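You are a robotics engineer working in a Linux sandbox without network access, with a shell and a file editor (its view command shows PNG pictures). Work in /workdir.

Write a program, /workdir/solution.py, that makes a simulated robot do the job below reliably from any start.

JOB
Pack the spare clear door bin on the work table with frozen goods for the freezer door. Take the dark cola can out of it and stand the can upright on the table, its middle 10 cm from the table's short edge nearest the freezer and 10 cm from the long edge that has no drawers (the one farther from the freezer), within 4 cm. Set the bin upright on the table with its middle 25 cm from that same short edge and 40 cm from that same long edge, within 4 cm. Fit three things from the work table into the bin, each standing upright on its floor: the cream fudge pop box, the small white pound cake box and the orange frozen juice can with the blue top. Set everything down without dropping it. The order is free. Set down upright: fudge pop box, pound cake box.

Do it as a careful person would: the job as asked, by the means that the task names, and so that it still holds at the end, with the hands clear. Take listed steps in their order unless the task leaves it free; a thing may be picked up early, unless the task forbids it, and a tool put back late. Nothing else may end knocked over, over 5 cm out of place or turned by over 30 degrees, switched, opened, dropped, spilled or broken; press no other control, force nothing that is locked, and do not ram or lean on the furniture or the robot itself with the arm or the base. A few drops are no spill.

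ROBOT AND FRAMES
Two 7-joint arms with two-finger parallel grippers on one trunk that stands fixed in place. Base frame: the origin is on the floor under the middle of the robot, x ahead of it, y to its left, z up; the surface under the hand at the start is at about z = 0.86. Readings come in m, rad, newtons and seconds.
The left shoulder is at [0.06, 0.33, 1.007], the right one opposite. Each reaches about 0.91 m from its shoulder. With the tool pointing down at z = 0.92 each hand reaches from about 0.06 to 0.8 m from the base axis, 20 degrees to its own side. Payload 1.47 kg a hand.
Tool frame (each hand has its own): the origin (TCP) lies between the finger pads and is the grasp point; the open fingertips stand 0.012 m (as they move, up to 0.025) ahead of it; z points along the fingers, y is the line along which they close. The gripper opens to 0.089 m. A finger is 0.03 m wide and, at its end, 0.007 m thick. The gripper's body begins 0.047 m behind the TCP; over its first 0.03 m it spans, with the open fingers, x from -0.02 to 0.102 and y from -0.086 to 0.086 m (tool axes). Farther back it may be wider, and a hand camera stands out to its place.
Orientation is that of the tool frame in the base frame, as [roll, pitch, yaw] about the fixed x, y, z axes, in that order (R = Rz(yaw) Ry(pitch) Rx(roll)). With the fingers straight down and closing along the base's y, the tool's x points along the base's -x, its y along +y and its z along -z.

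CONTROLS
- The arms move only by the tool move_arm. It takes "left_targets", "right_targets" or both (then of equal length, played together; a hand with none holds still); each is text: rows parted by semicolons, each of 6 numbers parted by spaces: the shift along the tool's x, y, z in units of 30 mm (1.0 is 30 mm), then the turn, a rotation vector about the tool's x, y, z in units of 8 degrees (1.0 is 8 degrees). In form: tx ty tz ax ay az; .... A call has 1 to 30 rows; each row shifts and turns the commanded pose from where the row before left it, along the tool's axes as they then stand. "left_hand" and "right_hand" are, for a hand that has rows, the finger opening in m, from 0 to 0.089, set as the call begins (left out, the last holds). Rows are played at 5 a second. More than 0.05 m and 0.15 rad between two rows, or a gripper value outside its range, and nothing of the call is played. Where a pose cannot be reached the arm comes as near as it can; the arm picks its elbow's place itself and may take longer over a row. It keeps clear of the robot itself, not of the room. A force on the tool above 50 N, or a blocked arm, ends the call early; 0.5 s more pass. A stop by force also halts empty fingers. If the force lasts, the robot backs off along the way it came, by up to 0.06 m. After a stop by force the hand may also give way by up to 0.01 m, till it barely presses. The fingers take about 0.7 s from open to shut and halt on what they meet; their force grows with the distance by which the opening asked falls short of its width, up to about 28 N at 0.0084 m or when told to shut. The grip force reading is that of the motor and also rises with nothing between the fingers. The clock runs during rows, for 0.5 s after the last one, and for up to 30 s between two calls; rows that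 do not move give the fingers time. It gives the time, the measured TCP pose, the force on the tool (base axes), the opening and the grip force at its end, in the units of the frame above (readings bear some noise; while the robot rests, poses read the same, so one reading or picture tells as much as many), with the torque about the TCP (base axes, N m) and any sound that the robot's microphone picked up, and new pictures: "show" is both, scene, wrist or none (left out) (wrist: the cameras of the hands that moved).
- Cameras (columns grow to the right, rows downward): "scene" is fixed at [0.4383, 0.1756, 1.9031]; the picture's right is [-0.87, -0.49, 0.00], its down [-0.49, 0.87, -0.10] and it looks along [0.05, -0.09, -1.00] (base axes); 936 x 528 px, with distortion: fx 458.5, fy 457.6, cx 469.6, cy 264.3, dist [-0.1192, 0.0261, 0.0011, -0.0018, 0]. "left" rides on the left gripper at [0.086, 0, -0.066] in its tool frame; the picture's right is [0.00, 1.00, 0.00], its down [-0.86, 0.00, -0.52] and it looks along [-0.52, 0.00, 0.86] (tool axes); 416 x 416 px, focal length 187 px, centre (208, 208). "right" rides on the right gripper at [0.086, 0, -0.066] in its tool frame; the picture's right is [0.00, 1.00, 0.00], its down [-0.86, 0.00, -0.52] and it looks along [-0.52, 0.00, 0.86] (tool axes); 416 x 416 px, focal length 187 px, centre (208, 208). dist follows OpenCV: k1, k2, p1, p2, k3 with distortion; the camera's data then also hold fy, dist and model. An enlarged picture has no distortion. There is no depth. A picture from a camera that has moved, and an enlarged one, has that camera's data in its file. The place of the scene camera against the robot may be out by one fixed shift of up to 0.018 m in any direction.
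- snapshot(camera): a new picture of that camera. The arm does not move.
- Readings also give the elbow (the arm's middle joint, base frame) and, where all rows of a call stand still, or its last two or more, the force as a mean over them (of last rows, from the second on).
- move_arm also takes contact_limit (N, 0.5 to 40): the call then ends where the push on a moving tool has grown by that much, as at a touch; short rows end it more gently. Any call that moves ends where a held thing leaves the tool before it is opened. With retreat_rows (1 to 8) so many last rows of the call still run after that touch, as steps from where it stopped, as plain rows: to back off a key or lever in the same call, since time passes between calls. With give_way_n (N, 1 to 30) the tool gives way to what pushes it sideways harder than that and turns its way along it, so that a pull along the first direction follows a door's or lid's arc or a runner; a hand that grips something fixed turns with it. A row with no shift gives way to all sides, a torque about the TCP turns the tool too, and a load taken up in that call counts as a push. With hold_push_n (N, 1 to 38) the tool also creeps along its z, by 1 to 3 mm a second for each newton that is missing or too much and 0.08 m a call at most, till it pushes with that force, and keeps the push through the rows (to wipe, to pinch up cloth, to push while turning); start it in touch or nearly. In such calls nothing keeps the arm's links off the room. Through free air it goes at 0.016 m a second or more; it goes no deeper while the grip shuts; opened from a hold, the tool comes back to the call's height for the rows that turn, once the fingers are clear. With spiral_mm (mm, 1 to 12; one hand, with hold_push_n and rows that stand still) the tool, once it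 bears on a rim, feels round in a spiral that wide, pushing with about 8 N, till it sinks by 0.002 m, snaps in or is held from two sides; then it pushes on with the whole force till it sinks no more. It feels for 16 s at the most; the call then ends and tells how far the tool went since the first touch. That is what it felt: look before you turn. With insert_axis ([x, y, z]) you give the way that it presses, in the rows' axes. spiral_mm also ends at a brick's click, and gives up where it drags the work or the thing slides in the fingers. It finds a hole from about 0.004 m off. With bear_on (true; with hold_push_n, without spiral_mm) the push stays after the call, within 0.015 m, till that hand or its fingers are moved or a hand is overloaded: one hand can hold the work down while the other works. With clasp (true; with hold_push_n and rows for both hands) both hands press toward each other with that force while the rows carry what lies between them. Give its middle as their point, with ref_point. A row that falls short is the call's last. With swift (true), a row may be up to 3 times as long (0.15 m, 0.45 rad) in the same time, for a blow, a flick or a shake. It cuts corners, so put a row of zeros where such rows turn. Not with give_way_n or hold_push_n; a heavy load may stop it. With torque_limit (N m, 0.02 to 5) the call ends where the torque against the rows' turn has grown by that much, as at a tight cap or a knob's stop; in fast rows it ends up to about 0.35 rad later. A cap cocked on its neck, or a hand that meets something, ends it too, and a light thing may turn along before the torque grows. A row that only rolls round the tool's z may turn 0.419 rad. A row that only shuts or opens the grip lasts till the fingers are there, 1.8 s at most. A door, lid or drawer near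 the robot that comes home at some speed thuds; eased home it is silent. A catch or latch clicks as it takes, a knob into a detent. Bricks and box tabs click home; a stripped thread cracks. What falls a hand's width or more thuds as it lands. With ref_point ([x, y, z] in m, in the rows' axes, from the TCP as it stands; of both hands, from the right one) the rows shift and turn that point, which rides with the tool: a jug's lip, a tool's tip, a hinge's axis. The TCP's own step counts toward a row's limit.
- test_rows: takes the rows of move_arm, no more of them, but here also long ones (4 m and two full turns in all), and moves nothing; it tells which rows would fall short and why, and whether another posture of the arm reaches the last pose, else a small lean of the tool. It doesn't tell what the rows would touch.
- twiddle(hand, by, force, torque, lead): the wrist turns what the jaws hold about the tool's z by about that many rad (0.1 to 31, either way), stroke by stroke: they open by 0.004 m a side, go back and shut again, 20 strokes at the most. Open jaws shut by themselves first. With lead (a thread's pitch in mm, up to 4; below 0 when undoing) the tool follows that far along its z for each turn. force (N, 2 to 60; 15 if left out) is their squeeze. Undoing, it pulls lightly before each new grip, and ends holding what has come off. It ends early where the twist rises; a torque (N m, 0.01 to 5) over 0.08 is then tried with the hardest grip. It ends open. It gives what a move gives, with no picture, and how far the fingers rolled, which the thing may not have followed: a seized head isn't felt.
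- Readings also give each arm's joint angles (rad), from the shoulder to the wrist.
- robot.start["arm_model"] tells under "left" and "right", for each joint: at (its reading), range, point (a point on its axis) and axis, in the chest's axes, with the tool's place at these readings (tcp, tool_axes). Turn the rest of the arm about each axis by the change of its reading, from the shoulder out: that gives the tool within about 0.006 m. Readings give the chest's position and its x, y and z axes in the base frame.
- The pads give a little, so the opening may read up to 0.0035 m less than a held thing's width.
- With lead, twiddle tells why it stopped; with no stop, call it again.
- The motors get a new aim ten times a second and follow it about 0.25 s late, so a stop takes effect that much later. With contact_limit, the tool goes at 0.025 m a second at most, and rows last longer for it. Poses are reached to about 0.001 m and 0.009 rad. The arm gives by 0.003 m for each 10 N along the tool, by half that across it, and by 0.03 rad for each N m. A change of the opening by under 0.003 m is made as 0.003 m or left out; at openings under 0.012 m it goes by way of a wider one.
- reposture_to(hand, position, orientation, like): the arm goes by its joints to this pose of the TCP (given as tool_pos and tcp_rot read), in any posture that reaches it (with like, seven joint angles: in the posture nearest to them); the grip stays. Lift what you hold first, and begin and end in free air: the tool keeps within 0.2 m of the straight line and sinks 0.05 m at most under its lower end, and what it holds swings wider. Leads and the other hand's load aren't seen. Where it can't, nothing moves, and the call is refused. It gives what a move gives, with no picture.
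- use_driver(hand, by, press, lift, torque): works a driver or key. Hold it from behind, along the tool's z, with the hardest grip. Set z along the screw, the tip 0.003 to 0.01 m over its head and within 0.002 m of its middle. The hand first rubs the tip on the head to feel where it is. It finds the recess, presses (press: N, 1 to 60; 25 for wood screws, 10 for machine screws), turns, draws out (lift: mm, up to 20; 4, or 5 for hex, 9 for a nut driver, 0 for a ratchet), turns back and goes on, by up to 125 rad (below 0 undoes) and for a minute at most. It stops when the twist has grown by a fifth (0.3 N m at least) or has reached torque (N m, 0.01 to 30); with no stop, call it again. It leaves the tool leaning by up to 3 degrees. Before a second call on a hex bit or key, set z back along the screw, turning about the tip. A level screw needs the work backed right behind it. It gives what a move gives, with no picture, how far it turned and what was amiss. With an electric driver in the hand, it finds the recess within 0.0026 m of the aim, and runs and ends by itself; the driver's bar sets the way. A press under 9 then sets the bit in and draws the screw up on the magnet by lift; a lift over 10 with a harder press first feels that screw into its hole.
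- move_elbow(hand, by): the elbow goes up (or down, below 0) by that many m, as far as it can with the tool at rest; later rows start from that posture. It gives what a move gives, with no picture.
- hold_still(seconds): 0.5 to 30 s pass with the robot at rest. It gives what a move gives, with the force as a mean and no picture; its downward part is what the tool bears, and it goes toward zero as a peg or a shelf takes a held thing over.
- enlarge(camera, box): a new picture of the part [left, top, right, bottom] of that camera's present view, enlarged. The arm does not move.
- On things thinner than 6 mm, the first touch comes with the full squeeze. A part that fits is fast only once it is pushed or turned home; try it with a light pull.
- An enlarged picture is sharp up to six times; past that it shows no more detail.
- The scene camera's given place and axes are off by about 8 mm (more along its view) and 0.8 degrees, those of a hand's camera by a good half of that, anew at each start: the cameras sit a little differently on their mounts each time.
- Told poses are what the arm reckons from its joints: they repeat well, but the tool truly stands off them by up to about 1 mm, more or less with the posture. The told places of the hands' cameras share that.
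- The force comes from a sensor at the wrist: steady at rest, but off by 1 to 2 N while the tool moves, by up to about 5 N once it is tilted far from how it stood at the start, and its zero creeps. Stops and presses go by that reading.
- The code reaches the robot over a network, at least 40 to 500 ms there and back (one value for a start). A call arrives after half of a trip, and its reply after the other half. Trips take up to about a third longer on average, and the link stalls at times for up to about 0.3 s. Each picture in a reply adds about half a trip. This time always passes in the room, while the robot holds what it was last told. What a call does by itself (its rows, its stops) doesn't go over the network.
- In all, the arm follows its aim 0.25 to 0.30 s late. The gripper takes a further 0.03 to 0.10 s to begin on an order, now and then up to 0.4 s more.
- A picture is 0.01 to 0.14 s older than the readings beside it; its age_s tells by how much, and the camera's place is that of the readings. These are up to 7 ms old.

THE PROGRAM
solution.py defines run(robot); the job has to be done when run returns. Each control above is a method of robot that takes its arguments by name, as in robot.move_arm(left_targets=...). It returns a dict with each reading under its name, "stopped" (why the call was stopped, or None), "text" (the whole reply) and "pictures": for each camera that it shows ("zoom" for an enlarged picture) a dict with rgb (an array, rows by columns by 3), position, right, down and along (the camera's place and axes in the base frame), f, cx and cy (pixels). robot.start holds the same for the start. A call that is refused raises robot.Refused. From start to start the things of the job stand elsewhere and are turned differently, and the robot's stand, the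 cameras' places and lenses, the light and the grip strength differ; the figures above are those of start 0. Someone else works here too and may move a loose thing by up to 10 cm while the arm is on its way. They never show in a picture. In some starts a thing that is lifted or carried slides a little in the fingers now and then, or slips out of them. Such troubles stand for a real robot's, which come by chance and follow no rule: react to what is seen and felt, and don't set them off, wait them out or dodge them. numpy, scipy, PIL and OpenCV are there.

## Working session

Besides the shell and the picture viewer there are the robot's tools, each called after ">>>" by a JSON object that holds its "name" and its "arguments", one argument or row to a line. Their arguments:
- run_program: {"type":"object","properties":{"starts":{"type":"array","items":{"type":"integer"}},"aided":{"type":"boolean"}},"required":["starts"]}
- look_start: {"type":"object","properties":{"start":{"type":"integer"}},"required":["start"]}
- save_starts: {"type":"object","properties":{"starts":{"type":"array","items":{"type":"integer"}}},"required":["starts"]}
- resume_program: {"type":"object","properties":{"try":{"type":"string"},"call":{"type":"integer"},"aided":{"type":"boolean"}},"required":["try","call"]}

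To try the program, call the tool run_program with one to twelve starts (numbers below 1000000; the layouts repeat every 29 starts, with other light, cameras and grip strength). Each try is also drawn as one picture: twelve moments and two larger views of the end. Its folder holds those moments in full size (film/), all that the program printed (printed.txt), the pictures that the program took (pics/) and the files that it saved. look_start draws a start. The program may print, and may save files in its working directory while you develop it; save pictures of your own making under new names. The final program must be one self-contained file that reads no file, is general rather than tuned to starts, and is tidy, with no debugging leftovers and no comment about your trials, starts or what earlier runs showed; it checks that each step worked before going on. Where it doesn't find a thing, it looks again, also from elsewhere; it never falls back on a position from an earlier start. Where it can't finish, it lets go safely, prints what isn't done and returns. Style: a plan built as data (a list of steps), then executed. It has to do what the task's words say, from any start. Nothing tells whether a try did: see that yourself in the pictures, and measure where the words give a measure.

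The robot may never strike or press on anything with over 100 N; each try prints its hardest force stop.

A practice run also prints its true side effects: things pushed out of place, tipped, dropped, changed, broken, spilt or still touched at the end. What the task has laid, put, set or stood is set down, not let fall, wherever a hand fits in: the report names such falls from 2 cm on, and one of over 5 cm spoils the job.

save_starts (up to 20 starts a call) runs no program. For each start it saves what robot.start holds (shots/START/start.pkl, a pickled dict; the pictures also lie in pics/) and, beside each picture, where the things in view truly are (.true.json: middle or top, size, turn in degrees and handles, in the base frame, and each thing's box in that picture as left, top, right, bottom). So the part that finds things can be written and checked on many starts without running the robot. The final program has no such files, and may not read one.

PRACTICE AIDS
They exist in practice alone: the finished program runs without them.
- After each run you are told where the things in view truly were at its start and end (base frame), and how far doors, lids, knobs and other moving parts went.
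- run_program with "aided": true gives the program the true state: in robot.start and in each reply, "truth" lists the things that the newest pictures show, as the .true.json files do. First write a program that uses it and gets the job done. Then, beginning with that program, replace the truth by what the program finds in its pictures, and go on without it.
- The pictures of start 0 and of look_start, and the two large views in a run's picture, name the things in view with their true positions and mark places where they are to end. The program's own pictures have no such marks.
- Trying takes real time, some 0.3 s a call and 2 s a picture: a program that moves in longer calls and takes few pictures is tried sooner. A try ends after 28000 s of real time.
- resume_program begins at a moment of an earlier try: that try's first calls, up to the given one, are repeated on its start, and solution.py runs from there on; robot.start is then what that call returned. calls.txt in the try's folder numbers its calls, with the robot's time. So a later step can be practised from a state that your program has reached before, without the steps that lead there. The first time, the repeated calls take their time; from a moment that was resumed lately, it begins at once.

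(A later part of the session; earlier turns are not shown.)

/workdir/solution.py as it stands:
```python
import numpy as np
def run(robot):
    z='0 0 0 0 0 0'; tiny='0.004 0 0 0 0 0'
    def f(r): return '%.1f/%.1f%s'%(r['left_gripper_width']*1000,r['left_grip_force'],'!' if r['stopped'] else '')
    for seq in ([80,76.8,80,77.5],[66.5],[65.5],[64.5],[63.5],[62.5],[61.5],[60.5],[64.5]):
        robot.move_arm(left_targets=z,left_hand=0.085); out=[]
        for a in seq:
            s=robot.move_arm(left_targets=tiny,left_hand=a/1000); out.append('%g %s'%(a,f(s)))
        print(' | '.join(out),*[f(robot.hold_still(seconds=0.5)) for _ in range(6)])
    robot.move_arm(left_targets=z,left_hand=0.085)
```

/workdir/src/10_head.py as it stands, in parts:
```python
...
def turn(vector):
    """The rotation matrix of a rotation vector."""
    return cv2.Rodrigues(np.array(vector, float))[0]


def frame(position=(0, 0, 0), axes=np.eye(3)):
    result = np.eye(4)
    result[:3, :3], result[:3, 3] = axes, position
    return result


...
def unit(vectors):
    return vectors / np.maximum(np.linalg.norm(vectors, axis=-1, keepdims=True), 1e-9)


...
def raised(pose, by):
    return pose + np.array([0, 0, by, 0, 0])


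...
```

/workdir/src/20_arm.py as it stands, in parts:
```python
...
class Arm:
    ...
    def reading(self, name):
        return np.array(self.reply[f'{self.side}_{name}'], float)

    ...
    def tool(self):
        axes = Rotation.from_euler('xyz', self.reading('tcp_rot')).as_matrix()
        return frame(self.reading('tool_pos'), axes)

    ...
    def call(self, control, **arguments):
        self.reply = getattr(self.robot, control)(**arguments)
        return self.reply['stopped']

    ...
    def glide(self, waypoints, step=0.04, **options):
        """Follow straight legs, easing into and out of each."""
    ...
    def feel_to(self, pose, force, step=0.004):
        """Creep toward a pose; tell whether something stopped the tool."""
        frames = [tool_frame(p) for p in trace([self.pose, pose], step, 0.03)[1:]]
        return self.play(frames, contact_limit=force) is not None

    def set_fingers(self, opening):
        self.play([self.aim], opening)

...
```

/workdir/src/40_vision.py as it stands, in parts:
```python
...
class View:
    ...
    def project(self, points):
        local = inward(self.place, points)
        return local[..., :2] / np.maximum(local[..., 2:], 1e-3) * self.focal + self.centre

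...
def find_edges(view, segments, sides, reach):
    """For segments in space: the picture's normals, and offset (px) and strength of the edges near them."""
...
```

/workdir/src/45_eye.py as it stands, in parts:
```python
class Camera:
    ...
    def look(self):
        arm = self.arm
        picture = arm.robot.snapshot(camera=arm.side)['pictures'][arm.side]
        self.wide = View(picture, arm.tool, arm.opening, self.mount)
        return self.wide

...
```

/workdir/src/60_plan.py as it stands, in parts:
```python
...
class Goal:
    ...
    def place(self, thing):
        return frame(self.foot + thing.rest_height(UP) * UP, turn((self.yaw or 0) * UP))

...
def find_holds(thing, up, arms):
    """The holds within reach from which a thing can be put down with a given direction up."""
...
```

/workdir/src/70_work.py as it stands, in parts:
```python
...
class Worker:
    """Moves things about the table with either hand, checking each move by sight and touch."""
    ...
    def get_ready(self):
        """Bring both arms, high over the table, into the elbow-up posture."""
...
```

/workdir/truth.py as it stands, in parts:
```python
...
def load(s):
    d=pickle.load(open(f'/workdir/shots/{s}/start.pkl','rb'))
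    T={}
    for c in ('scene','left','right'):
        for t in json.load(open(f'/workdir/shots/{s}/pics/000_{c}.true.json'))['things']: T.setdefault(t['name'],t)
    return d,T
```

```bash
cd /workdir && sed -n '/PLAN pound/,$p' runs/025_start20/log.txt | cut -c1-190 | head -40; ls runs/025_start20; sed -n '99,110p' runs/025_start20/calls.txt | cut -c1-260
```

```text
 93 184.0 PLAN pound cake box left [0.474, 0.513, 0.957, 3.056, 0.0] w 0.075 to [0.415, 0.097, 0.96, 3.155, 0.0] GOAL 0.2s
 96 187.9 locate pound cake box True err [0.1 0.1 0.5 0.5] tilt 0/0 0.88/72 0.88/72 0.37/67 0.34/61 0.3s
104 204.0    STOP move_arm stopped in row 1 (left hand): the held thing left the tool; the commanded pose is now the  []
105 205.6    squeezed 0.0623 5.6
105 205.6 plan pound cake box left [0.474, 0.513, 0.956, 3.069, -0.001] w 0.075 to [0.415, 0.097, 0.96, 3.155, 0.0] GOAL 0.1s
107 208.9    STOP move_arm stopped in row 3 (left hand): the held thing left the tool; the commanded pose is now the  []
107 208.9 SETBACK in deliver left arm: stopped in row 3 (left hand): the held thing left the tool; the commanded pose is now the measured one
108 210.7    touch [-0.1  0.3 38.3] [-0.3 -0.1 -1.3]
113 214.9 refit pound cake box True err [-0.   2.2  0.5 -0.2] tilt 0/0 0.82/71
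113 214.9 PLAN pound cake box left [0.477, 0.484, 0.957, 3.069, 0.0] w 0.075 to [0.415, 0.097, 0.96, 3.155, -0.0] GOAL 0.2s
116 217.4 locate pound cake box True err [-0.1  2.3  0.5 -0.1] tilt 0/0 0.82/71 0.82/71 0.45/66 0.34/60 0.3s
123 231.9    STOP move_arm stopped in row 1 (left hand): the held thing left the tool; the commanded pose is now the  []
124 233.9    STOP move_arm stopped in row 1 (left hand): the held thing left the tool; the commanded pose is now the  []
125 235.5    squeezed 0.0623 2.9
125 235.5 plan pound cake box left [0.476, 0.484, 0.956, 3.071, 0.003] w 0.075 to [0.415, 0.097, 0.96, 3.155, -0.0] GOAL 0.1s
127 238.6    STOP move_arm stopped in row 1 (left hand): the held thing left the tool; the commanded pose is now the  []
127 238.6 SETBACK in deliver left arm: stopped in row 1 (left hand): the held thing left the tool; the commanded pose is now the measured one
128 241.2    touch [ 0.3  0.  11.4] [-0.1  0.5 -0.6]
133 245.9 refit pound cake box True err [ 0.2  1.9  0.5 -0. ] tilt 0/0 0.80/71
133 245.9 PLAN pound cake box left [0.475, 0.481, 0.957, 3.071, 0.0] w 0.075 to [0.415, 0.097, 0.96, 3.155, 0.0] GOAL 0.2s
136 248.4 locate pound cake box True err [0.2 2.  0.5 0. ] tilt 0/0 0.81/71 0.81/71 0.42/66 0.40/63 0.3s
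143 262.7    STOP move_arm stopped in row 1 (left hand): the held thing left the tool; the commanded pose is now the  []
144 264.3    STOP move_arm stopped in row 1 (left hand): the held thing left the tool; the commanded pose is now the  []
145 265.4    squeezed 0.0623 2.2
145 265.4 plan pound cake box left [0.475, 0.481, 0.956, 3.071, 0.003] w 0.075 to [0.415, 0.097, 0.96, 3.155, 0.0] GOAL 0.1s
149 272.4 refit door bin True err [ 0.3 -0.  -0.  -0.3] tilt 0/0 0.91/42 0.71/98 0.62/35
149 272.4 load pound cake box slid [ 0.3 -0.3 13. ] 0 deg err [ 0.5 -0.8  0.9 -0.3] tilt 0/0   w 0.0621 1.7N
149 272.4 plan pound cake box left [0.427, 0.097, 1.079, 3.155, 0.0] w 0.075 to [0.415, 0.096, 0.973, 3.153, 0.0] GOAL 0.0s
154 286.6    touch [ 0.1 -0.4 13.9] [0.  0.1 0.3]
159 291.0 refit pound cake box True err [-0.7  2.5 -0.5 -0.1] tilt 0/0 0.67/60
159 291.0 refit door bin True err [-0.  -0.5 -0.  -0.2] tilt 0/0 0.67/89
159 291.0 refit frozen juice can True err [-0.2  0.6 -0.5  0. ] tilt 0/0 0.75/63
159 291.0 PLAN fudge pop box left [0.491, -0.114, 0.957, 1.757, 0.0] w 0.05 to [0.478, 0.159, 0.96, 1.585, 0.0] GOAL 0.2s
163 296.9 locate fudge pop box True err [-0.2  0.1  0.5 -0.4] tilt 0/0 0.93/79 0.93/79 0.63/73 0.52/90 0.5s
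169 310.1    squeezed 0.0476 11.8
169 310.1 plan fudge pop box left [0.491, -0.114, 0.957, 1.756, -0.0] w 0.05 to [0.478, 0.159, 0.96, 1.585, 0.0] GOAL 0.1s
173 316.9 refit door bin True err [-0.2 -0.9 -0.  -0.1] tilt 0/0 0.90/35 0.50/52
173 316.9 load fudge pop box slid [-0.2 -0.2 -1.4] -1 deg err [0.  0.7 1.6 0.1] tilt 1/0   w 0.0476 11.9N
173 316.9 plan fudge pop box left [0.483, 0.159, 1.113, 1.585, 0.0] w 0.05 to [0.478, 0.159, 0.959, 1.586, -0.019] GOAL 0.1s
178 331.9    touch [-0.4  1.5 15.5] [-0.7  0.3 -5.1]
calls.txt
film
film.png
joints.txt
log.txt
pics
printed.txt
solution.py
views.pkl
99 196.7 s move_arm
100 198.3 s move_arm
101 199.6 s move_arm
102 200.9 s move_arm
103 202.2 s move_arm
104 204.0 s move_arm
105 205.6 s move_arm
106 207.8 s move_arm
107 208.9 s move_arm
108 210.7 s move_arm
109 212.0 s move_arm
110 213.7 s move_arm
```

```bash
cd /workdir && cat > dev/x1.py <<'EOF'
import numpy as np
def run(robot):
    side='left'
    z='0 0 0 0 0 0'
    def mv(a): return robot.move_arm(**{side+'_targets':z,side+'_hand':a/1000})
    def rd(r): return r[side+'_gripper_width']*1000, r[side+'_grip_force']
    w=75.0
    for name,dent in PROTOS:
        out=[]
        for k in range(N):
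            mv(min(w+12,89)); t=w-dent
            seq={'direct':[t],'near':[w+3,t],'steps':list(np.arange(t,w+4,3.2)[::-1]),'two':[w+3,t+4.5,t]}[name]
            rs=[mv(a) for a in seq]; hs=[robot.hold_still(seconds=0.5) for _ in range(3)]
            o=rd(hs[-1])[0]; F=np.mean([rd(h)[1] for h in hs]); pk=max(rd(r)[1] for r in rs+hs)
            out.append('%.1f/%.1f%s%s'%(w-o,F,'!' if any(r['stopped'] for r in rs) else '','^%.0f'%pk if pk>6 else ''))
            est=o+F/0.39
            if est<w-2.5: w=est; out.append('W%.0f'%w)
        print(name,dent,*out)
    mv(85)
EOF
(echo "N=10; PROTOS=[('direct',8.5),('steps',8.5),('near',8.5),('two',8.5)]"; cat dev/x1.py) > solution.py
```

```text
(no output)
```

>>> {"name": "resume_program", "arguments": {
  "try": "025_start21",
  "call": 98
}}

```text
start 21: the program ran to its end; ended at 504 s after 261 calls; force stops 0; side effects: cake broken; picture: runs/031_start21/film.png
truly, at the start (base frame, m): drink can middle [0.644, 0.2, 0.921], turned 90.0 degrees; work table top [0.9, 0.2, 0.86], turned 90.0 degrees; door bin middle [0.646, 0.2, 0.908], turned 90.0 degrees; fudge pop box middle [0.604, -0.088, 0.922], turned -13.0 degrees; spare door bin top [0.644, 0.2, 0.863], turned 90.0 degrees; pound cake box middle [0.775, 0.567, 0.922], turned 143.0 degrees; frozen juice can middle [0.297, 0.399, 0.915], turned -95.0 degrees
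truly, at the end (base frame, m): drink can middle [0.302, -0.099, 0.917], turned 89.0 degrees; work table top [0.9, 0.2, 0.86], turned 90.0 degrees; door bin middle [0.451, 0.201, 0.908], turned 91.0 degrees; fudge pop box middle [0.604, -0.088, 0.922], turned -13.0 degrees; spare door bin top [0.448, 0.201, 0.863], turned 91.0 degrees; pound cake box middle [0.782, 0.575, 0.922], turned 142.0 degrees; frozen juice can middle [0.416, 0.259, 0.919], turned -95.0 degrees; ice cube tray middle [0.92, 0.22, 0.876], turned -180.0 degrees
direct 8.5 8.2/3.9!^8 8.2/2.0 W72 7.8/1.8! W69 8.0/2.2 8.0/2.1! W66 7.2/3.8 9.9/5.5 7.6/3.7 7.2/3.2 9.3/5.0
steps 8.5 8.0/5.2^16 8.9/2.7 8.0/2.4!^8 8.5/2.1 W63 8.1/4.5! 8.5/3.6 8.5/3.3! 9.3/4.0!^15 7.7/2.8! 8.1/3.2!
near 8.5 7.7/4.8!^11 7.7/2.4 7.3/3.5 8.1/2.0 W60 8.3/3.9^20 7.3/3.5 7.5/3.0! 7.5/3.4 7.3/3.4 9.2/4.6
two 8.5 9.2/4.4! 9.2/4.3 8.3/3.4! 9.6/4.3 9.6/4.1 9.2/4.6 8.3/3.1! 7.5/2.2 7.9/2.8!^6 8.8/3.5
```

```bash
cd /workdir && cat > solution.py <<'EOF'
import numpy as np
def run(robot):
    s=robot.start
    side=min(('left','right'),key=lambda a:s[a+'_gripper_width'])
    z='0 0 0 0 0 0'; tiny='0.004 0 0 0 0 0'
    def mv(a,row=z): return robot.move_arm(**{side+'_targets':row,side+'_hand':a/1000})
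    def f(r): return '%.1f/%.1f%s'%(r[side+'_gripper_width']*1000,r[side+'_grip_force'],'!' if r['stopped'] else '')
    print(side,f(s))
    for a in (65,64,63.5,63,62.5,62,61,60,58,62,62):
        r0=mv(a+4); r=mv(a,tiny)
        print(a,'%.1fs'%(r['t']-r0['t']),f(r),*[f(robot.hold_still(seconds=0.5)) for _ in range(4)])
    print(r['text'][:1500])
    t0=robot.hold_still(seconds=0.5)['t']
    r=robot.test_rows(**{side+'_targets':z}); print({k:v for k,v in r.items() if k!='pictures'})
    r=robot.move_elbow(hand=side,by=0.0); print(r['t']-t0)
EOF
```

```text
(no output)
```

>>> {"name": "resume_program", "arguments": {
  "try": "025_start18",
  "call": 88
}}

```text
start 18: the program ran to its end; ended at 263 s after 69 calls; force stops 0; side effects: juice can is still touched; picture: runs/032_start18/film.png
truly, at the start (base frame, m): drink can middle [0.617, 0.1, 0.921], turned 90.0 degrees; work table top [0.9, 0.1, 0.86], turned 90.0 degrees; door bin middle [0.619, 0.1, 0.908], turned 90.0 degrees; fudge pop box middle [0.527, -0.196, 0.922], turned 144.0 degrees; spare door bin top [0.617, 0.1, 0.863], turned 90.0 degrees; pound cake box middle [0.704, 0.418, 0.922], turned 155.0 degrees; frozen juice can middle [0.373, 0.406, 0.915], turned -161.0 degrees
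truly, at the end (base frame, m): drink can middle [0.3, -0.202, 0.917], turned 113.0 degrees; work table top [0.9, 0.1, 0.86], turned 90.0 degrees; door bin middle [0.45, 0.098, 0.908], turned 91.0 degrees; fudge pop box middle [0.527, -0.196, 0.922], turned 144.0 degrees; spare door bin top [0.448, 0.098, 0.863], turned 91.0 degrees; pound cake box middle [0.704, 0.418, 0.922], turned 155.0 degrees; frozen juice can middle [0.416, 0.157, 0.919], turned -161.0 degrees
left 62.4/27.7!
65 1.0s 65.3/0.6 65.3/0.1 65.3/0.0 65.3/0.2 65.3/0.1
64 1.2s 64.3/0.6 64.3/0.8 64.3/1.1 64.3/0.5 64.0/0.2
63.5 1.0s 63.1/0.1 63.1/0.7 63.1/0.5 63.1/0.2 63.1/0.2
63 1.0s 63.1/0.2 63.1/0.0 63.1/0.1 63.1/0.2 63.1/0.2
62.5 1.6s 62.8/0.8 62.8/0.8 62.8/1.3 62.8/1.0 62.8/0.9
62 1.0s 62.8/1.9 62.8/2.4 62.8/2.1 62.8/2.7 62.8/1.9
61 1.0s 62.8/18.0 62.8/17.5 62.8/17.9 62.8/18.0 62.8/18.0
60 1.5s 62.8/18.4 62.8/18.1 62.8/18.7 62.8/17.9 62.8/18.6
58 1.3s 62.8/17.5 62.8/17.9 62.8/18.2 62.8/18.1 62.8/18.2
62 1.2s 62.8/1.7 62.8/1.8 62.8/1.7 62.8/1.3 62.8/1.1
62 1.0s 62.8/2.4 62.8/2.7 62.8/2.5 62.8/2.9 62.8/2.3
t: 254.8
left_tool_pos: [0.4175, 0.157, 0.9456]
left_tcp_rot: [3.14, 0.012, -0.004]
left_ft_force: [-0.2, 0.2, 0.1]
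left_torque: [-0.05, -0.04, 0.0]
left_gripper_width: 0.0628
left_grip_force: 2.4
left_joint angles: [0.017, -0.227, 0.408, 2.323, 0.112, 1.042, 0.356]
left_elbow: [0.04, 0.3091, 1.303]
right_tool_pos: [0.4398, -0.3204, 1.22]
right_tcp_rot: [-3.138, 0.252, -1.569]
right_ft_force: [0.5, -0.1, 0.3]
right_torque: [0.0, 0.05, 0.01]
right_gripper_width: 0.0888
right_grip_force: 0.0
right_joint angles: [-0.227, -0.204, 0.063, 1.536, 0.271, 1.838, 1.473]
right_elbow: [0.0528, -0.3251, 1.3051]
left joints allow a turn about the tool's z of: [3.491, -2.793]
chest position: [0.0001, -0.0001, 1.007]
chest axes: [[1.0, 0.0, 0.0], [0.0, 1.0, 0.0], [0.0, 0.0, 1.0]]
{'stopped': None, 'text': 'every row is in reach', 'every row is in reach': ''}
1.400000000000034
```

```bash
cd /workdir && cat > /tmp/a.py <<'EOF'
import pickle,glob
for run in ('025_start20','025_start21','024_start15','024_start11','025_start22','022_start2','022_start4','024_start14','025_start18','022_start7','022_start1'):
    V=pickle.load(open('/workdir/runs/%s/views.pkl'%run,'rb')); out=[]
    for r in V:
        t=r['truth'].get('pound cake box')
        if t and (not out or out[-1][2]!=t['size']): out.append((r['n'],r['tag'],t['size']))
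    print(run,out[:8])
print(t)
EOF
python /tmp/a.py
```

```text
025_start20 [(26, 'locate', [0.075, 0.05, 0.125])]
025_start21 [(26, 'locate', [0.075, 0.05, 0.125])]
024_start15 [(26, 'locate', [0.075, 0.05, 0.125])]
024_start11 [(26, 'locate', [0.075, 0.05, 0.125])]
025_start22 [(26, 'locate', [0.075, 0.05, 0.125])]
022_start2 [(26, 'locate', [0.075, 0.05, 0.125])]
022_start4 [(26, 'locate', [0.075, 0.05, 0.125])]
024_start14 [(26, 'locate', [0.075, 0.05, 0.125])]
025_start18 [(26, 'locate', [0.075, 0.05, 0.125])]
022_start7 [(26, 'locate', [0.075, 0.05, 0.125])]
022_start1 [(26, 'locate', [0.075, 0.05, 0.125])]
{'name': 'pound cake box', 'centre': [0.413, 0.046, 0.926], 'size': [0.075, 0.05, 0.125], 'yaw': -89.0, 'tilt': 0, 'foot_top_z': [0.863, 0.988]}
```

```bash
cd /workdir && cat > dev/x2.py <<'EOF'

def run(robot):
    np.set_printoptions(suppress=True, precision=1)
    W=Worker(robot); T={t['name']:t for t in robot.start['truth']}
    t=T['pound cake box']; cake=W.bench.things['cake']
    cake.place=frame(t['centre'],turn(np.radians(t['yaw'])*UP))
    W.get_ready()
    holds=[h for h in find_holds(cake,UP,W.arms) if abs(h.width-WIDTH)<1e-3]
    h=min(holds,key=lambda h:h.cost); arm=h.arm; side=arm.side
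    arm.go(raised(h.hover,0.08)); arm.go(h.hover); arm.feel_to(h.grip,5)
    cam=W.cameras[arm]; k=30/(WIDTH*1000); other=0.125-WIDTH
    def width(w):
        v=cam.look(); tool=arm.tool; c=cake.place[:3,3].copy()
        y=tool[:3,1]; x=np.cross(UP,y); x*=np.sign(x@tool[:3,0])
        segs=np.array([[c+x*other/2+s*y*w/2000+z*UP,c+x*other/2+s*y*w/2000+(z+0.012)*UP] for s in (1,-1) for z in (-0.045,-0.03,-0.015)])
        n,off,st=find_edges(v,segs,None,0.006)
        mid=segs.mean(1); rate=((v.project(mid+0.001*y)-v.project(mid))*n).sum(1)
        d=off/rate
        cake.place[:3,3]+=y*(np.median(d[:3])+np.median(d[3:]))/2000
        return w+np.median(d[:3])-np.median(d[3:])
    def mv(a): arm.set_fingers(a/1000); return arm.reply
    def rd(r): return r[side+'_gripper_width']*1000, r[side+'_grip_force']
    w=WIDTH*1000; m=width(w); m=width(m); bias=m-w; out={p:[] for p in PROTOS}
    for i in range(N):
        for p in PROTOS:
            name,dent=p; t=w-dent
            seq={'direct':[t],'near':[w+3,t],'steps':list(np.arange(t,w+4,3.2)[::-1]),'two':[w+3,t+dent/2,t]}[name]
            rs=[mv(a) for a in seq]; hs=[robot.hold_still(seconds=0.5) for _ in range(3)]
            o=rd(hs[-1])[0]; F=np.mean([rd(x)[1] for x in hs]); pk=max(rd(r)[1] for r in rs+hs)
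            mv(min(w+14,89)); w2=width(w+bias)-bias
            out[p].append('%.1f%s%s%s'%(F,'!' if any(r['stopped'] for r in rs) else '','^%.0f'%pk if pk>6.5 else '','(%.1f)'%(w2-w) if abs(w2-w)>0.5 else ''))
            w=w2
    print(side,'bias %.1f end %.1f'%(bias,w))
    for p in PROTOS: print(*p,':',*out[p])
EOF
mkx(){ (cat src/*.py; echo "$1"; cat dev/x2.py) > solution.py; }; mkx "WIDTH=0.075; N=7; PROTOS=[('steps',8.5),('direct',8.5),('near',8.5),('two',8.5)]"
```

```text
(no output)
```

>>> {"name": "run_program", "arguments": {
  "starts": [21,20,7],
  "aided": true
}}

```text
start 21: the program ran to its end; ended at 242 s after 221 calls; force stops 0; side effects: none; picture: runs/033_start21/film.png
truly, at the start (base frame, m): drink can middle [0.644, 0.2, 0.921], turned 90.0 degrees; work table top [0.9, 0.2, 0.86], turned 90.0 degrees; door bin middle [0.646, 0.2, 0.908], turned 90.0 degrees; fudge pop box middle [0.604, -0.088, 0.922], turned -13.0 degrees; spare door bin top [0.644, 0.2, 0.863], turned 90.0 degrees; pound cake box middle [0.775, 0.567, 0.922], turned 143.0 degrees; frozen juice can middle [0.297, 0.399, 0.915], turned -95.0 degrees
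truly, at the end (base frame, m): drink can middle [0.644, 0.2, 0.921], turned 90.0 degrees; door bin middle [0.646, 0.2, 0.908], turned 90.0 degrees; fudge pop box middle [0.604, -0.088, 0.922], turned -13.0 degrees; spare door bin top [0.644, 0.2, 0.863], turned 90.0 degrees; pound cake box middle [0.778, 0.568, 0.922], turned 143.0 degrees; frozen juice can middle [0.297, 0.399, 0.915], turned -95.0 degrees; ice cube tray middle [0.92, 0.22, 0.876], turned -180.0 degrees
left bias -4.7 end 98.4
steps 8.5 : 2.7! 2.6!(-3.0) 1.6(1.6) 0.1(1.0) 0.1(1.9) 0.0 0.1
direct 8.5 : 3.3(-0.7) 5.0 0.5(0.7) 0.0(0.9) 0.0(1.7) 0.1 0.2
near 8.5 : 3.2(-0.7) 3.4(3.3) 0.7(1.8) 0.1(1.1) 0.1(7.8) 0.1(0.6) 0.1
two 8.5 : 4.8 3.1!(3.0) 0.0(0.9) 0.0(0.9) 0.0(1.9) 0.1(-0.6) 0.0

start 20: the program ran to its end; ended at 285 s after 221 calls; force stops 0; side effects: none; picture: runs/033_start20/film.png
truly, at the start (base frame, m): drink can middle [0.56, 0.204, 0.921], turned 90.0 degrees; work table top [0.9, 0.15, 0.86], turned 90.0 degrees; door bin middle [0.562, 0.204, 0.908], turned 90.0 degrees; fudge pop box middle [0.491, -0.114, 0.922], turned 101.0 degrees; spare door bin top [0.56, 0.204, 0.863], turned 90.0 degrees; pound cake box middle [0.475, 0.512, 0.922], turned 85.0 degrees; frozen juice can middle [0.352, 0.399, 0.915], turned 178.0 degrees; sorbet tub middle [-0.13, 0.81, 1.146], turned 100.0 degrees; sorbet lid middle [-0.13, 0.81, 1.189], turned 100.0 degrees; chicken bite box middle [0.84, -0.086, 0.995], turned 176.0 degrees
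truly, at the end (base frame, m): drink can middle [0.56, 0.204, 0.921], turned 90.0 degrees; work table top [0.9, 0.15, 0.86], turned 90.0 degrees; door bin middle [0.562, 0.204, 0.908], turned 90.0 degrees; fudge pop box middle [0.491, -0.114, 0.922], turned 101.0 degrees; pound cake box middle [0.475, 0.512, 0.922], turned 85.0 degrees; frozen juice can middle [0.352, 0.399, 0.915], turned 178.0 degrees
truly, parts that move: cloth drawer slides from 0 (shut) to 360 (open) mm: -0 at the start, -0 to -0 on the way, -0 at the end
left bias -4.3 end 74.7
steps 8.5 : 2.2 2.7 3.1 1.6! 1.8 2.9 2.4
direct 8.5 : 2.8 3.7 3.9(1.0) 2.8 2.8 2.4 2.6
near 8.5 : 3.1 3.0(0.6) 3.4 2.2!(0.5) 2.3 2.1 3.1(-0.6)
two 8.5 : 4.1 2.1! 2.7 2.5 1.4! 3.0 3.3(-0.9)

start 7: the program ran to its end; ended at 225 s after 221 calls; force stops 0; side effects: none; picture: runs/033_start7/film.png
truly, at the start (base frame, m): drink can middle [0.56, 0.13, 0.921], turned 90.0 degrees; work table top [0.9, 0.1, 0.86], turned 90.0 degrees; door bin middle [0.562, 0.13, 0.908], turned 90.0 degrees; fudge pop box middle [0.55, -0.19, 0.922], turned -114.0 degrees; spare door bin top [0.56, 0.13, 0.863], turned 90.0 degrees; pound cake box middle [0.67, 0.435, 0.922], turned 150.0 degrees; frozen juice can middle [0.432, 0.348, 0.915], turned -3.0 degrees; chicken bite box middle [0.84, -0.16, 0.995], turned 176.0 degrees
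truly, at the end (base frame, m): drink can middle [0.56, 0.13, 0.921], turned 90.0 degrees; door bin middle [0.562, 0.13, 0.908], turned 90.0 degrees; fudge pop box middle [0.55, -0.19, 0.922], turned -114.0 degrees; spare door bin top [0.56, 0.13, 0.863], turned 90.0 degrees; pound cake box middle [0.669, 0.436, 0.922], turned 150.0 degrees; frozen juice can middle [0.432, 0.348, 0.915], turned -3.0 degrees; cloth drawer middle [0.582, 0.299, 0.734], slid to -0.0 (shut 0.0, open 0.36); ice cube tray middle [0.92, 0.12, 0.876], turned -180.0 degrees
truly, parts that move: cloth drawer slides from 0 (shut) to 360 (open) mm: -0 at the start, -0 to -0 on the way, -0 at the end
left bias 1.2 end 74.3
steps 8.5 : 3.5 3.3 3.0 3.0!(-0.7) 3.2 3.4 3.4
direct 8.5 : 3.1 3.5 2.7 4.0 2.5! 2.7 3.7
near 8.5 : 2.5! 3.2 3.0 4.0 2.5! 3.9 2.9!
two 8.5 : 4.0 3.6 3.6 2.4 3.9! 3.9 4.0!^8
```

```bash
cd /workdir && cat > dev/x3.py <<'EOF'

def run(robot):
    W=Worker(robot); T={t['name']:t for t in robot.start['truth']}
    t=T['pound cake box']; cake=W.bench.things['cake']
    cake.place=frame(t['centre'],turn(np.radians(t['yaw'])*UP))
    W.get_ready()
    holds=[h for h in find_holds(cake,UP,W.arms) if abs(h.width-WIDTH)<1e-3]
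    h=min(holds,key=lambda h:h.cost); arm=h.arm; side=arm.side
    arm.go(raised(h.hover,0.08)); arm.go(h.hover); arm.feel_to(h.grip,5)
    def mv(a): arm.set_fingers(a/1000); return arm.reply
    def rd(r): return r[side+'_gripper_width']*1000, r[side+'_grip_force']
    w=WIDTH*1000; out={p:[] for p in PROTOS}
    for i in range(N):
        for p in PROTOS:
            name,dent=p; t=w-dent
            seq={'direct':[t],'near':[w+3,t],'steps':list(np.arange(t,w+4,3.2)[::-1])}[name]
            rs=[mv(a) for a in seq]; arm.call('hold_still',seconds=0.5); hs=[arm.reply]
            o,F=rd(hs[-1]); pk=max(rd(r)[1] for r in rs+hs)
            s='%.1f/%.1f%s%s'%(w-o,F,'!' if any(r['stopped'] for r in rs) else '','^%.0f'%pk if pk>6.5 else '')
            if LIFT:
                g=h.grip; up=raised(g,0.025); inn=up+np.r_[-0.05*unit((g[:3]-arm.shoulder)*[1,1,0]),0,0]
                st=arm.glide([up],step=0.015) or arm.glide([inn,up,inn,up],step=0.025)
                arm.call('hold_still',seconds=6); f=arm.reading('ft_force')[2]
                arm.glide([up]); arm.feel_to(raised(g,-0.01),1.5,0.002); s+=':%.0f%s'%((arm.tool[2,3]-g[2])*1000,'S' if st else '')
            mv(min(w+14,89)); arm.glide([h.grip])
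            out[p].append(s)
    for p in PROTOS: print(*p,':',*out[p])
EOF
cat > dev/mkx.sh <<'EOF'
#!/bin/sh
cd /workdir; (cat src/*.py; echo "$2"; cat dev/$1.py) > solution.py
EOF
chmod +x dev/mkx.sh; dev/mkx.sh x3 "WIDTH=0.075; N=4; LIFT=1; PROTOS=[('steps',9.5),('steps',8.5),('steps',7.5),('steps',6.5),('steps',5.5)]"
```

```text
(no output)
```

>>> {"name": "run_program", "arguments": {
  "starts": [20,18,7],
  "aided": true
}}

```text
start 20: the program ran to its end; ended at 500 s after 242 calls; force stops 0; side effects: none; picture: runs/034_start20/film.png
truly, at the start (base frame, m): drink can middle [0.56, 0.204, 0.921], turned 90.0 degrees; work table top [0.9, 0.15, 0.86], turned 90.0 degrees; door bin middle [0.562, 0.204, 0.908], turned 90.0 degrees; fudge pop box middle [0.491, -0.114, 0.922], turned 101.0 degrees; spare door bin top [0.56, 0.204, 0.863], turned 90.0 degrees; pound cake box middle [0.475, 0.512, 0.922], turned 85.0 degrees; frozen juice can middle [0.352, 0.399, 0.915], turned 178.0 degrees; sorbet tub middle [-0.13, 0.81, 1.146], turned 100.0 degrees; sorbet lid middle [-0.13, 0.81, 1.189], turned 100.0 degrees; chicken bite box middle [0.84, -0.086, 0.995], turned 176.0 degrees
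truly, at the end (base frame, m): drink can middle [0.56, 0.204, 0.921], turned 90.0 degrees; work table top [0.9, 0.15, 0.86], turned 90.0 degrees; door bin middle [0.562, 0.204, 0.908], turned 90.0 degrees; fudge pop box middle [0.491, -0.114, 0.922], turned 101.0 degrees; spare door bin top [0.56, 0.204, 0.863], turned 90.0 degrees; pound cake box middle [0.473, 0.512, 0.922], turned 85.0 degrees; frozen juice can middle [0.352, 0.399, 0.915], turned 178.0 degrees; cloth drawer middle [0.582, 0.349, 0.734], slid to -0.0 (shut 0.0, open 0.36)
truly, parts that move: cloth drawer slides from 0 (shut) to 360 (open) mm: -0 at the start, -0 to -0 on the way, -0 at the end
steps 9.5 : 9.5/3.4:1 9.5/3.3:2 10.3/3.4!:1 9.7/3.4:1
steps 8.5 : 8.6/3.9:1 9.5/4.0:1 8.9/2.8:1 9.7/3.9!:1
steps 7.5 : 8.6/2.8!:1 7.1/1.8!:24 7.4/2.7:25S 7.4/2.0:25S
steps 6.5 : 6.6/1.6:25S 7.4/2.3:23S 7.1/2.4:24S 7.1/2.3:24S
steps 5.5 : 5.7/1.8:23S 6.3/1.9:25S 5.7/1.7:24S 6.3/1.1:24S

start 18: the program ran to its end; ended at 460 s after 238 calls; force stops 0; side effects: none; picture: runs/034_start18/film.png
truly, at the start (base frame, m): drink can middle [0.617, 0.1, 0.921], turned 90.0 degrees; work table top [0.9, 0.1, 0.86], turned 90.0 degrees; door bin middle [0.619, 0.1, 0.908], turned 90.0 degrees; fudge pop box middle [0.527, -0.196, 0.922], turned 144.0 degrees; spare door bin top [0.617, 0.1, 0.863], turned 90.0 degrees; pound cake box middle [0.704, 0.418, 0.922], turned 155.0 degrees; frozen juice can middle [0.373, 0.406, 0.915], turned -161.0 degrees
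truly, at the end (base frame, m): drink can middle [0.617, 0.1, 0.921], turned 90.0 degrees; work table top [0.9, 0.1, 0.86], turned 90.0 degrees; door bin middle [0.619, 0.1, 0.908], turned 90.0 degrees; fudge pop box middle [0.527, -0.196, 0.922], turned 144.0 degrees; spare door bin top [0.617, 0.1, 0.863], turned 90.0 degrees; pound cake box middle [0.705, 0.419, 0.922], turned 155.0 degrees; frozen juice can middle [0.373, 0.406, 0.915], turned -161.0 degrees; ice cube tray middle [0.92, 0.12, 0.876], turned -180.0 degrees
steps 9.5 : 8.5/2.6:2 8.5/3.1:1 8.5/2.9:21S 8.5/3.1:24
steps 8.5 : 8.2/2.6:4 7.4/2.8:24S 8.2/2.0:24S 7.8/1.8:24S
steps 7.5 : 6.6/1.8:23S 7.1/1.8!:23 7.1/1.7:24S 6.6/2.1:24S
steps 6.5 : 5.4/2.3:25S 6.2/2.1:24S 6.2/1.5!:22S 6.2/1.4!:26S
steps 5.5 : 4.9/1.2!:25S 5.4/0.9:24 5.4/0.8!:24 5.4/1.6:24S

start 7: the program ran to its end; ended at 454 s after 245 calls; force stops 0; side effects: none; picture: runs/034_start7/film.png
truly, at the start (base frame, m): drink can middle [0.56, 0.13, 0.921], turned 90.0 degrees; work table top [0.9, 0.1, 0.86], turned 90.0 degrees; door bin middle [0.562, 0.13, 0.908], turned 90.0 degrees; fudge pop box middle [0.55, -0.19, 0.922], turned -114.0 degrees; spare door bin top [0.56, 0.13, 0.863], turned 90.0 degrees; pound cake box middle [0.67, 0.435, 0.922], turned 150.0 degrees; frozen juice can middle [0.432, 0.348, 0.915], turned -3.0 degrees; chicken bite box middle [0.84, -0.16, 0.995], turned 176.0 degrees
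truly, at the end (base frame, m): drink can middle [0.56, 0.13, 0.921], turned 90.0 degrees; work table top [0.9, 0.1, 0.86], turned 90.0 degrees; door bin middle [0.562, 0.13, 0.908], turned 90.0 degrees; fudge pop box middle [0.55, -0.19, 0.922], turned -114.0 degrees; spare door bin top [0.56, 0.13, 0.863], turned 90.0 degrees; pound cake box middle [0.67, 0.434, 0.922], turned 150.0 degrees; frozen juice can middle [0.432, 0.348, 0.915], turned -3.0 degrees; ice cube tray middle [0.92, 0.12, 0.876], turned -180.0 degrees
steps 9.5 : 10.1/4.8:1 9.9/3.4:1 10.1/4.5:1 9.5/3.1!:2
steps 8.5 : 9.0/3.4:2 8.3/2.7:2 8.3/3.0:2 7.8/1.9!:-1
steps 7.5 : 6.9/2.4!:24 7.8/3.2:1S 6.9/2.5!:24 7.4/2.2!:24
steps 6.5 : 6.7/2.0:24S 8.3/2.8:2 7.8/3.0!:2 6.7/1.9:24S
steps 5.5 : 6.7/2.3:24S 5.8/2.0:25S 6.7/2.3:25S 6.2/2.3:24S
```

```bash
cd /workdir && sed -i "s/seconds=6/seconds=1/; s/inn,up,inn,up/inn,up/; s/s='%.1f\/%.1f%s%s'%(w-o,F,/s='%.1f%s%s'%(w-o,/; s/s+=':%.0f%s'%((arm.tool\[2,3\]-g\[2\])\*1000,'S' if st else '')/sl=(arm.tool[2,3]-g[2])*1000; s+=':%.0f'%sl*int(sl>3.5)+'S'*bool(st)/" dev/x3.py && dev/mkx.sh x3 "WIDTH=0.075; N=24; LIFT=1; PROTOS=[('steps',11.5)]" && tail -12 solution.py
```

```text
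            seq={'direct':[t],'near':[w+3,t],'steps':list(np.arange(t,w+4,3.2)[::-1])}[name]
            rs=[mv(a) for a in seq]; arm.call('hold_still',seconds=0.5); hs=[arm.reply]
            o,F=rd(hs[-1]); pk=max(rd(r)[1] for r in rs+hs)
            s='%.1f%s%s'%(w-o,'!' if any(r['stopped'] for r in rs) else '','^%.0f'%pk if pk>6.5 else '')
            if LIFT:
                g=h.grip; up=raised(g,0.025); inn=up+np.r_[-0.05*unit((g[:3]-arm.shoulder)*[1,1,0]),0,0]
                st=arm.glide([up],step=0.015) or arm.glide([inn,up],step=0.025)
                arm.call('hold_still',seconds=1); f=arm.reading('ft_force')[2]
                arm.glide([up]); arm.feel_to(raised(g,-0.01),1.5,0.002); sl=(arm.tool[2,3]-g[2])*1000; s+=':%.0f'%sl*int(sl>3.5)+'S'*bool(st)
            mv(min(w+14,89)); arm.glide([h.grip])
            out[p].append(s)
    for p in PROTOS: print(*p,':',*out[p])
```

>>> {"name": "run_program", "arguments": {
  "starts": [21,20,1],
  "aided": true
}}

```text
start 21: the program ran to its end; ended at 417 s after 309 calls; force stops 0; side effects: cake broken; picture: runs/035_start21/film.png
truly, at the start (base frame, m): drink can middle [0.644, 0.2, 0.921], turned 90.0 degrees; work table top [0.9, 0.2, 0.86], turned 90.0 degrees; door bin middle [0.646, 0.2, 0.908], turned 90.0 degrees; fudge pop box middle [0.604, -0.088, 0.922], turned -13.0 degrees; spare door bin top [0.644, 0.2, 0.863], turned 90.0 degrees; pound cake box middle [0.775, 0.567, 0.922], turned 143.0 degrees; frozen juice can middle [0.297, 0.399, 0.915], turned -95.0 degrees
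truly, at the end (base frame, m): drink can middle [0.644, 0.2, 0.921], turned 90.0 degrees; work table top [0.9, 0.2, 0.86], turned 90.0 degrees; door bin middle [0.646, 0.2, 0.908], turned 90.0 degrees; fudge pop box middle [0.604, -0.088, 0.922], turned -13.0 degrees; spare door bin top [0.644, 0.2, 0.863], turned 90.0 degrees; pound cake box middle [0.778, 0.571, 0.922], turned 143.0 degrees; frozen juice can middle [0.297, 0.399, 0.915], turned -95.0 degrees; ice cube tray middle [0.92, 0.22, 0.876], turned -180.0 degrees
steps 11.5 : 11.0!^16:24 11.0!:24 11.0!:24 11.8:26S 12.6!:23S 11.4:25S 11.4:24S 11.8:25S 12.2:25S 11.8:23S 11.4:24S 11.0!:24 11.4:24S 11.0!:24 11.8:26S 11.8:24S 10.5!:25 12.2!^8:24 11.8:25S 12.2:23S 11.8:24S 11.8:25S 11.8!:25S 11.8:25S

start 20: the program ran to its end; ended at 540 s after 320 calls; force stops 0; side effects: none; picture: runs/035_start20/film.png
truly, at the start (base frame, m): drink can middle [0.56, 0.204, 0.921], turned 90.0 degrees; work table top [0.9, 0.15, 0.86], turned 90.0 degrees; door bin middle [0.562, 0.204, 0.908], turned 90.0 degrees; fudge pop box middle [0.491, -0.114, 0.922], turned 101.0 degrees; spare door bin top [0.56, 0.204, 0.863], turned 90.0 degrees; pound cake box middle [0.475, 0.512, 0.922], turned 85.0 degrees; frozen juice can middle [0.352, 0.399, 0.915], turned 178.0 degrees; sorbet tub middle [-0.13, 0.81, 1.146], turned 100.0 degrees; sorbet lid middle [-0.13, 0.81, 1.189], turned 100.0 degrees; chicken bite box middle [0.84, -0.086, 0.995], turned 176.0 degrees
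truly, at the end (base frame, m): drink can middle [0.56, 0.204, 0.921], turned 90.0 degrees; work table top [0.9, 0.15, 0.86], turned 90.0 degrees; door bin middle [0.562, 0.204, 0.908], turned 90.0 degrees; fudge pop box middle [0.491, -0.114, 0.922], turned 101.0 degrees; spare door bin top [0.56, 0.204, 0.863], turned 90.0 degrees; pound cake box middle [0.478, 0.512, 0.922], turned 85.0 degrees; frozen juice can middle [0.352, 0.399, 0.915], turned 178.0 degrees; cloth drawer middle [0.582, 0.349, 0.734], slid to -0.0 (shut 0.0, open 0.36)
truly, parts that move: cloth drawer slides from 0 (shut) to 360 (open) mm: -0 at the start, -0 to -0 on the way, -0 at the end
steps 11.5 : 11.8! 10.9 10.9! 11.5 12.7! 10.9!^14:6 12.1 10.6! 11.8^16 10.6!:15 11.8 11.5! 10.9!:12 12.1! 12.7! 11.8 12.1S 10.9!:8 10.9!:17 11.8 11.8! 10.9! 12.1 11.5

start 1: the program ran to its end; ended at 412 s after 315 calls; force stops 0; side effects: none; picture: runs/035_start1/film.png
truly, at the start (base frame, m): drink can middle [0.641, 0.1, 0.921], turned 90.0 degrees; work table top [0.9, 0.1, 0.86], turned 90.0 degrees; door bin middle [0.643, 0.1, 0.908], turned 90.0 degrees; fudge pop box middle [0.7, -0.17, 0.922], turned 159.0 degrees; spare door bin top [0.641, 0.1, 0.863], turned 90.0 degrees; pound cake box middle [0.418, 0.334, 0.922], turned 47.0 degrees; frozen juice can middle [0.543, 0.431, 0.915], turned -89.0 degrees
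truly, at the end (base frame, m): drink can middle [0.641, 0.1, 0.921], turned 90.0 degrees; work table top [0.9, 0.1, 0.86], turned 90.0 degrees; door bin middle [0.643, 0.1, 0.908], turned 90.0 degrees; fudge pop box middle [0.7, -0.17, 0.922], turned 159.0 degrees; spare door bin top [0.641, 0.1, 0.863], turned 90.0 degrees; pound cake box middle [0.417, 0.336, 0.922], turned 47.0 degrees; frozen juice can middle [0.543, 0.431, 0.915], turned -89.0 degrees
steps 11.5 : 11.3 11.3! 11.8 11.3:21S 11.8S 11.3:4 11.8 11.3!:23S 11.3:24S 11.0:23S 11.8S 11.0!:23 11.8!:5 11.3:20S 11.3:20 11.3:23S 11.8:10S 9.5!:24S 12.1!:16S 11.3:24S 11.0!:23S 11.3:24S 11.8:21S 11.0!:23
```

```bash
cd /workdir && dev/mkx.sh x3 "WIDTH=0.05; N=24; LIFT=1; PROTOS=[('steps',8.5)]"
```

```text
(no output)
```

>>> {"name": "run_program", "arguments": {
  "starts": [21,20,1],
  "aided": true
}}

```text
start 21: the program crashed; ended at 18 s after 7 calls; force stops 0; side effects: none; picture: runs/036_start21/film.png
truly, at the start (base frame, m): drink can middle [0.644, 0.2, 0.921], turned 90.0 degrees; work table top [0.9, 0.2, 0.86], turned 90.0 degrees; door bin middle [0.646, 0.2, 0.908], turned 90.0 degrees; fudge pop box middle [0.604, -0.088, 0.922], turned -13.0 degrees; spare door bin top [0.644, 0.2, 0.863], turned 90.0 degrees; pound cake box middle [0.775, 0.567, 0.922], turned 143.0 degrees; frozen juice can middle [0.297, 0.399, 0.915], turned -95.0 degrees
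truly, at the end (base frame, m): drink can middle [0.644, 0.2, 0.921], turned 90.0 degrees; work table top [0.9, 0.2, 0.86], turned 90.0 degrees; door bin middle [0.646, 0.2, 0.908], turned 90.0 degrees; fudge pop box middle [0.604, -0.088, 0.922], turned -13.0 degrees; spare door bin top [0.644, 0.2, 0.863], turned 90.0 degrees; pound cake box middle [0.775, 0.567, 0.922], turned 143.0 degrees; frozen juice can middle [0.297, 0.399, 0.915], turned -95.0 degrees
Traceback (most recent call last):
  File "solution.py", line 1671, in run
    arm.go(raised(h.hover,0.08)); arm.go(h.hover); arm.feel_to(h.grip,5)
    ~~~~~~^^^^^^^^^^^^^^^^^^^^^^
  File "solution.py", line 255, in go
    raise Setback(f'{self.side} arm: {stopped}')
<run_path>.Setback: left arm: the arm fell short

start 20: the program ran to its end; ended at 482 s after 295 calls; force stops 0; side effects: cake broken; picture: runs/036_start20/film.png
truly, at the start (base frame, m): drink can middle [0.56, 0.204, 0.921], turned 90.0 degrees; work table top [0.9, 0.15, 0.86], turned 90.0 degrees; door bin middle [0.562, 0.204, 0.908], turned 90.0 degrees; fudge pop box middle [0.491, -0.114, 0.922], turned 101.0 degrees; spare door bin top [0.56, 0.204, 0.863], turned 90.0 degrees; pound cake box middle [0.475, 0.512, 0.922], turned 85.0 degrees; frozen juice can middle [0.352, 0.399, 0.915], turned 178.0 degrees; sorbet tub middle [-0.13, 0.81, 1.146], turned 100.0 degrees; sorbet lid middle [-0.13, 0.81, 1.189], turned 100.0 degrees; chicken bite box middle [0.84, -0.086, 0.995], turned 176.0 degrees
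truly, at the end (base frame, m): drink can middle [0.56, 0.204, 0.921], turned 90.0 degrees; work table top [0.9, 0.15, 0.86], turned 90.0 degrees; door bin middle [0.562, 0.204, 0.908], turned 90.0 degrees; fudge pop box middle [0.491, -0.114, 0.922], turned 101.0 degrees; spare door bin top [0.56, 0.204, 0.863], turned 90.0 degrees; pound cake box middle [0.473, 0.512, 0.922], turned 85.0 degrees; frozen juice can middle [0.352, 0.399, 0.915], turned 178.0 degrees; cloth drawer middle [0.582, 0.349, 0.734], slid to -0.0 (shut 0.0, open 0.36)
truly, parts that move: cloth drawer slides from 0 (shut) to 360 (open) mm: -0 at the start, -0 to -0 on the way, -0 at the end
steps 8.5 : 8.0!:24 8.8:14S 9.7 8.0!:25 9.7 9.7 9.7 9.1:5S 9.1:21S 9.7 8.8:17S 9.1:14S 8.5!:24 9.7 9.7 9.1!:13S 10.0 9.1!:24 9.7 9.7 9.7 9.7 8.8!:24 8.0!:25

start 1: the program ran to its end; ended at 349 s after 285 calls; force stops 0; side effects: cake broken; picture: runs/036_start1/film.png
truly, at the start (base frame, m): drink can middle [0.641, 0.1, 0.921], turned 90.0 degrees; work table top [0.9, 0.1, 0.86], turned 90.0 degrees; door bin middle [0.643, 0.1, 0.908], turned 90.0 degrees; fudge pop box middle [0.7, -0.17, 0.922], turned 159.0 degrees; spare door bin top [0.641, 0.1, 0.863], turned 90.0 degrees; pound cake box middle [0.418, 0.334, 0.922], turned 47.0 degrees; frozen juice can middle [0.543, 0.431, 0.915], turned -89.0 degrees
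truly, at the end (base frame, m): drink can middle [0.641, 0.1, 0.921], turned 90.0 degrees; work table top [0.9, 0.1, 0.86], turned 90.0 degrees; door bin middle [0.643, 0.1, 0.908], turned 90.0 degrees; fudge pop box middle [0.7, -0.17, 0.922], turned 159.0 degrees; spare door bin top [0.641, 0.1, 0.863], turned 90.0 degrees; pound cake box middle [0.417, 0.333, 0.922], turned 47.0 degrees; frozen juice can middle [0.543, 0.431, 0.915], turned -89.0 degrees
steps 8.5 : 7.6!:25 9.7:23S 8.9:24S 9.2!^7:23 9.2:24S 9.7:18S 8.9:25S 9.7:15 8.4!:25 9.2:24S 9.2:24S 9.2:25S 9.2:25S 9.2:25S 9.2:25S 9.2:23S 9.2:24S 9.2:24S 9.2:24S 9.2:24S 9.2:23S 9.2:25S 9.2:25S 9.2:24S
```

```bash
cd /workdir && dev/mkx.sh x3 "DEPTHS=(0.004,); WIDTH=0.075; N=20; LIFT=1; PROTOS=[('steps',11.5)]"
```

```text
(no output)
```

>>> {"name": "run_program", "arguments": {
  "starts": [20,1],
  "aided": true
}}

```text
start 20: the program ran to its end; ended at 442 s after 268 calls; force stops 0; side effects: none; picture: runs/037_start20/film.png
truly, at the start (base frame, m): drink can middle [0.56, 0.204, 0.921], turned 90.0 degrees; work table top [0.9, 0.15, 0.86], turned 90.0 degrees; door bin middle [0.562, 0.204, 0.908], turned 90.0 degrees; fudge pop box middle [0.491, -0.114, 0.922], turned 101.0 degrees; spare door bin top [0.56, 0.204, 0.863], turned 90.0 degrees; pound cake box middle [0.475, 0.512, 0.922], turned 85.0 degrees; frozen juice can middle [0.352, 0.399, 0.915], turned 178.0 degrees; sorbet tub middle [-0.13, 0.81, 1.146], turned 100.0 degrees; sorbet lid middle [-0.13, 0.81, 1.189], turned 100.0 degrees; chicken bite box middle [0.84, -0.086, 0.995], turned 176.0 degrees
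truly, at the end (base frame, m): drink can middle [0.56, 0.204, 0.921], turned 90.0 degrees; work table top [0.9, 0.15, 0.86], turned 90.0 degrees; door bin middle [0.562, 0.204, 0.908], turned 90.0 degrees; fudge pop box middle [0.491, -0.114, 0.922], turned 101.0 degrees; spare door bin top [0.56, 0.204, 0.863], turned 90.0 degrees; pound cake box middle [0.476, 0.512, 0.922], turned 85.0 degrees; frozen juice can middle [0.352, 0.399, 0.915], turned 178.0 degrees; cloth drawer middle [0.582, 0.349, 0.734], slid to -0.0 (shut 0.0, open 0.36)
truly, parts that move: cloth drawer slides from 0 (shut) to 360 (open) mm: -0 at the start, -0 to -0 on the way, -0 at the end
steps 11.5 : 10.6!:23 11.5 12.1 12.1! 10.6!:17S 10.6!:19 11.8 11.8 11.8 11.8 11.8 11.8 11.8 11.8! 11.8 11.5! 10.9!:18 10.6!:25 10.6!:23 11.8

start 1: the program ran to its end; ended at 335 s after 264 calls; force stops 0; side effects: none; picture: runs/037_start1/film.png
truly, at the start (base frame, m): drink can middle [0.641, 0.1, 0.921], turned 90.0 degrees; work table top [0.9, 0.1, 0.86], turned 90.0 degrees; door bin middle [0.643, 0.1, 0.908], turned 90.0 degrees; fudge pop box middle [0.7, -0.17, 0.922], turned 159.0 degrees; spare door bin top [0.641, 0.1, 0.863], turned 90.0 degrees; pound cake box middle [0.418, 0.334, 0.922], turned 47.0 degrees; frozen juice can middle [0.543, 0.431, 0.915], turned -89.0 degrees
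truly, at the end (base frame, m): drink can middle [0.641, 0.1, 0.921], turned 90.0 degrees; work table top [0.9, 0.1, 0.86], turned 90.0 degrees; door bin middle [0.643, 0.1, 0.908], turned 90.0 degrees; fudge pop box middle [0.7, -0.17, 0.922], turned 159.0 degrees; spare door bin top [0.641, 0.1, 0.863], turned 90.0 degrees; pound cake box middle [0.417, 0.335, 0.922], turned 47.0 degrees; frozen juice can middle [0.543, 0.431, 0.915], turned -89.0 degrees
steps 11.5 : 10.5:23S 11.3:18S 11.3:22S 11.3:21 11.3:19S 11.0:20S 11.0:25S 10.3:24 11.0:25 11.0:25 10.3:25 10.3:24 10.5:16 9.5!:24 11.0!:24 11.8:22S 11.8:22S 11.3:25S 12.1:18S 11.3:22S
```

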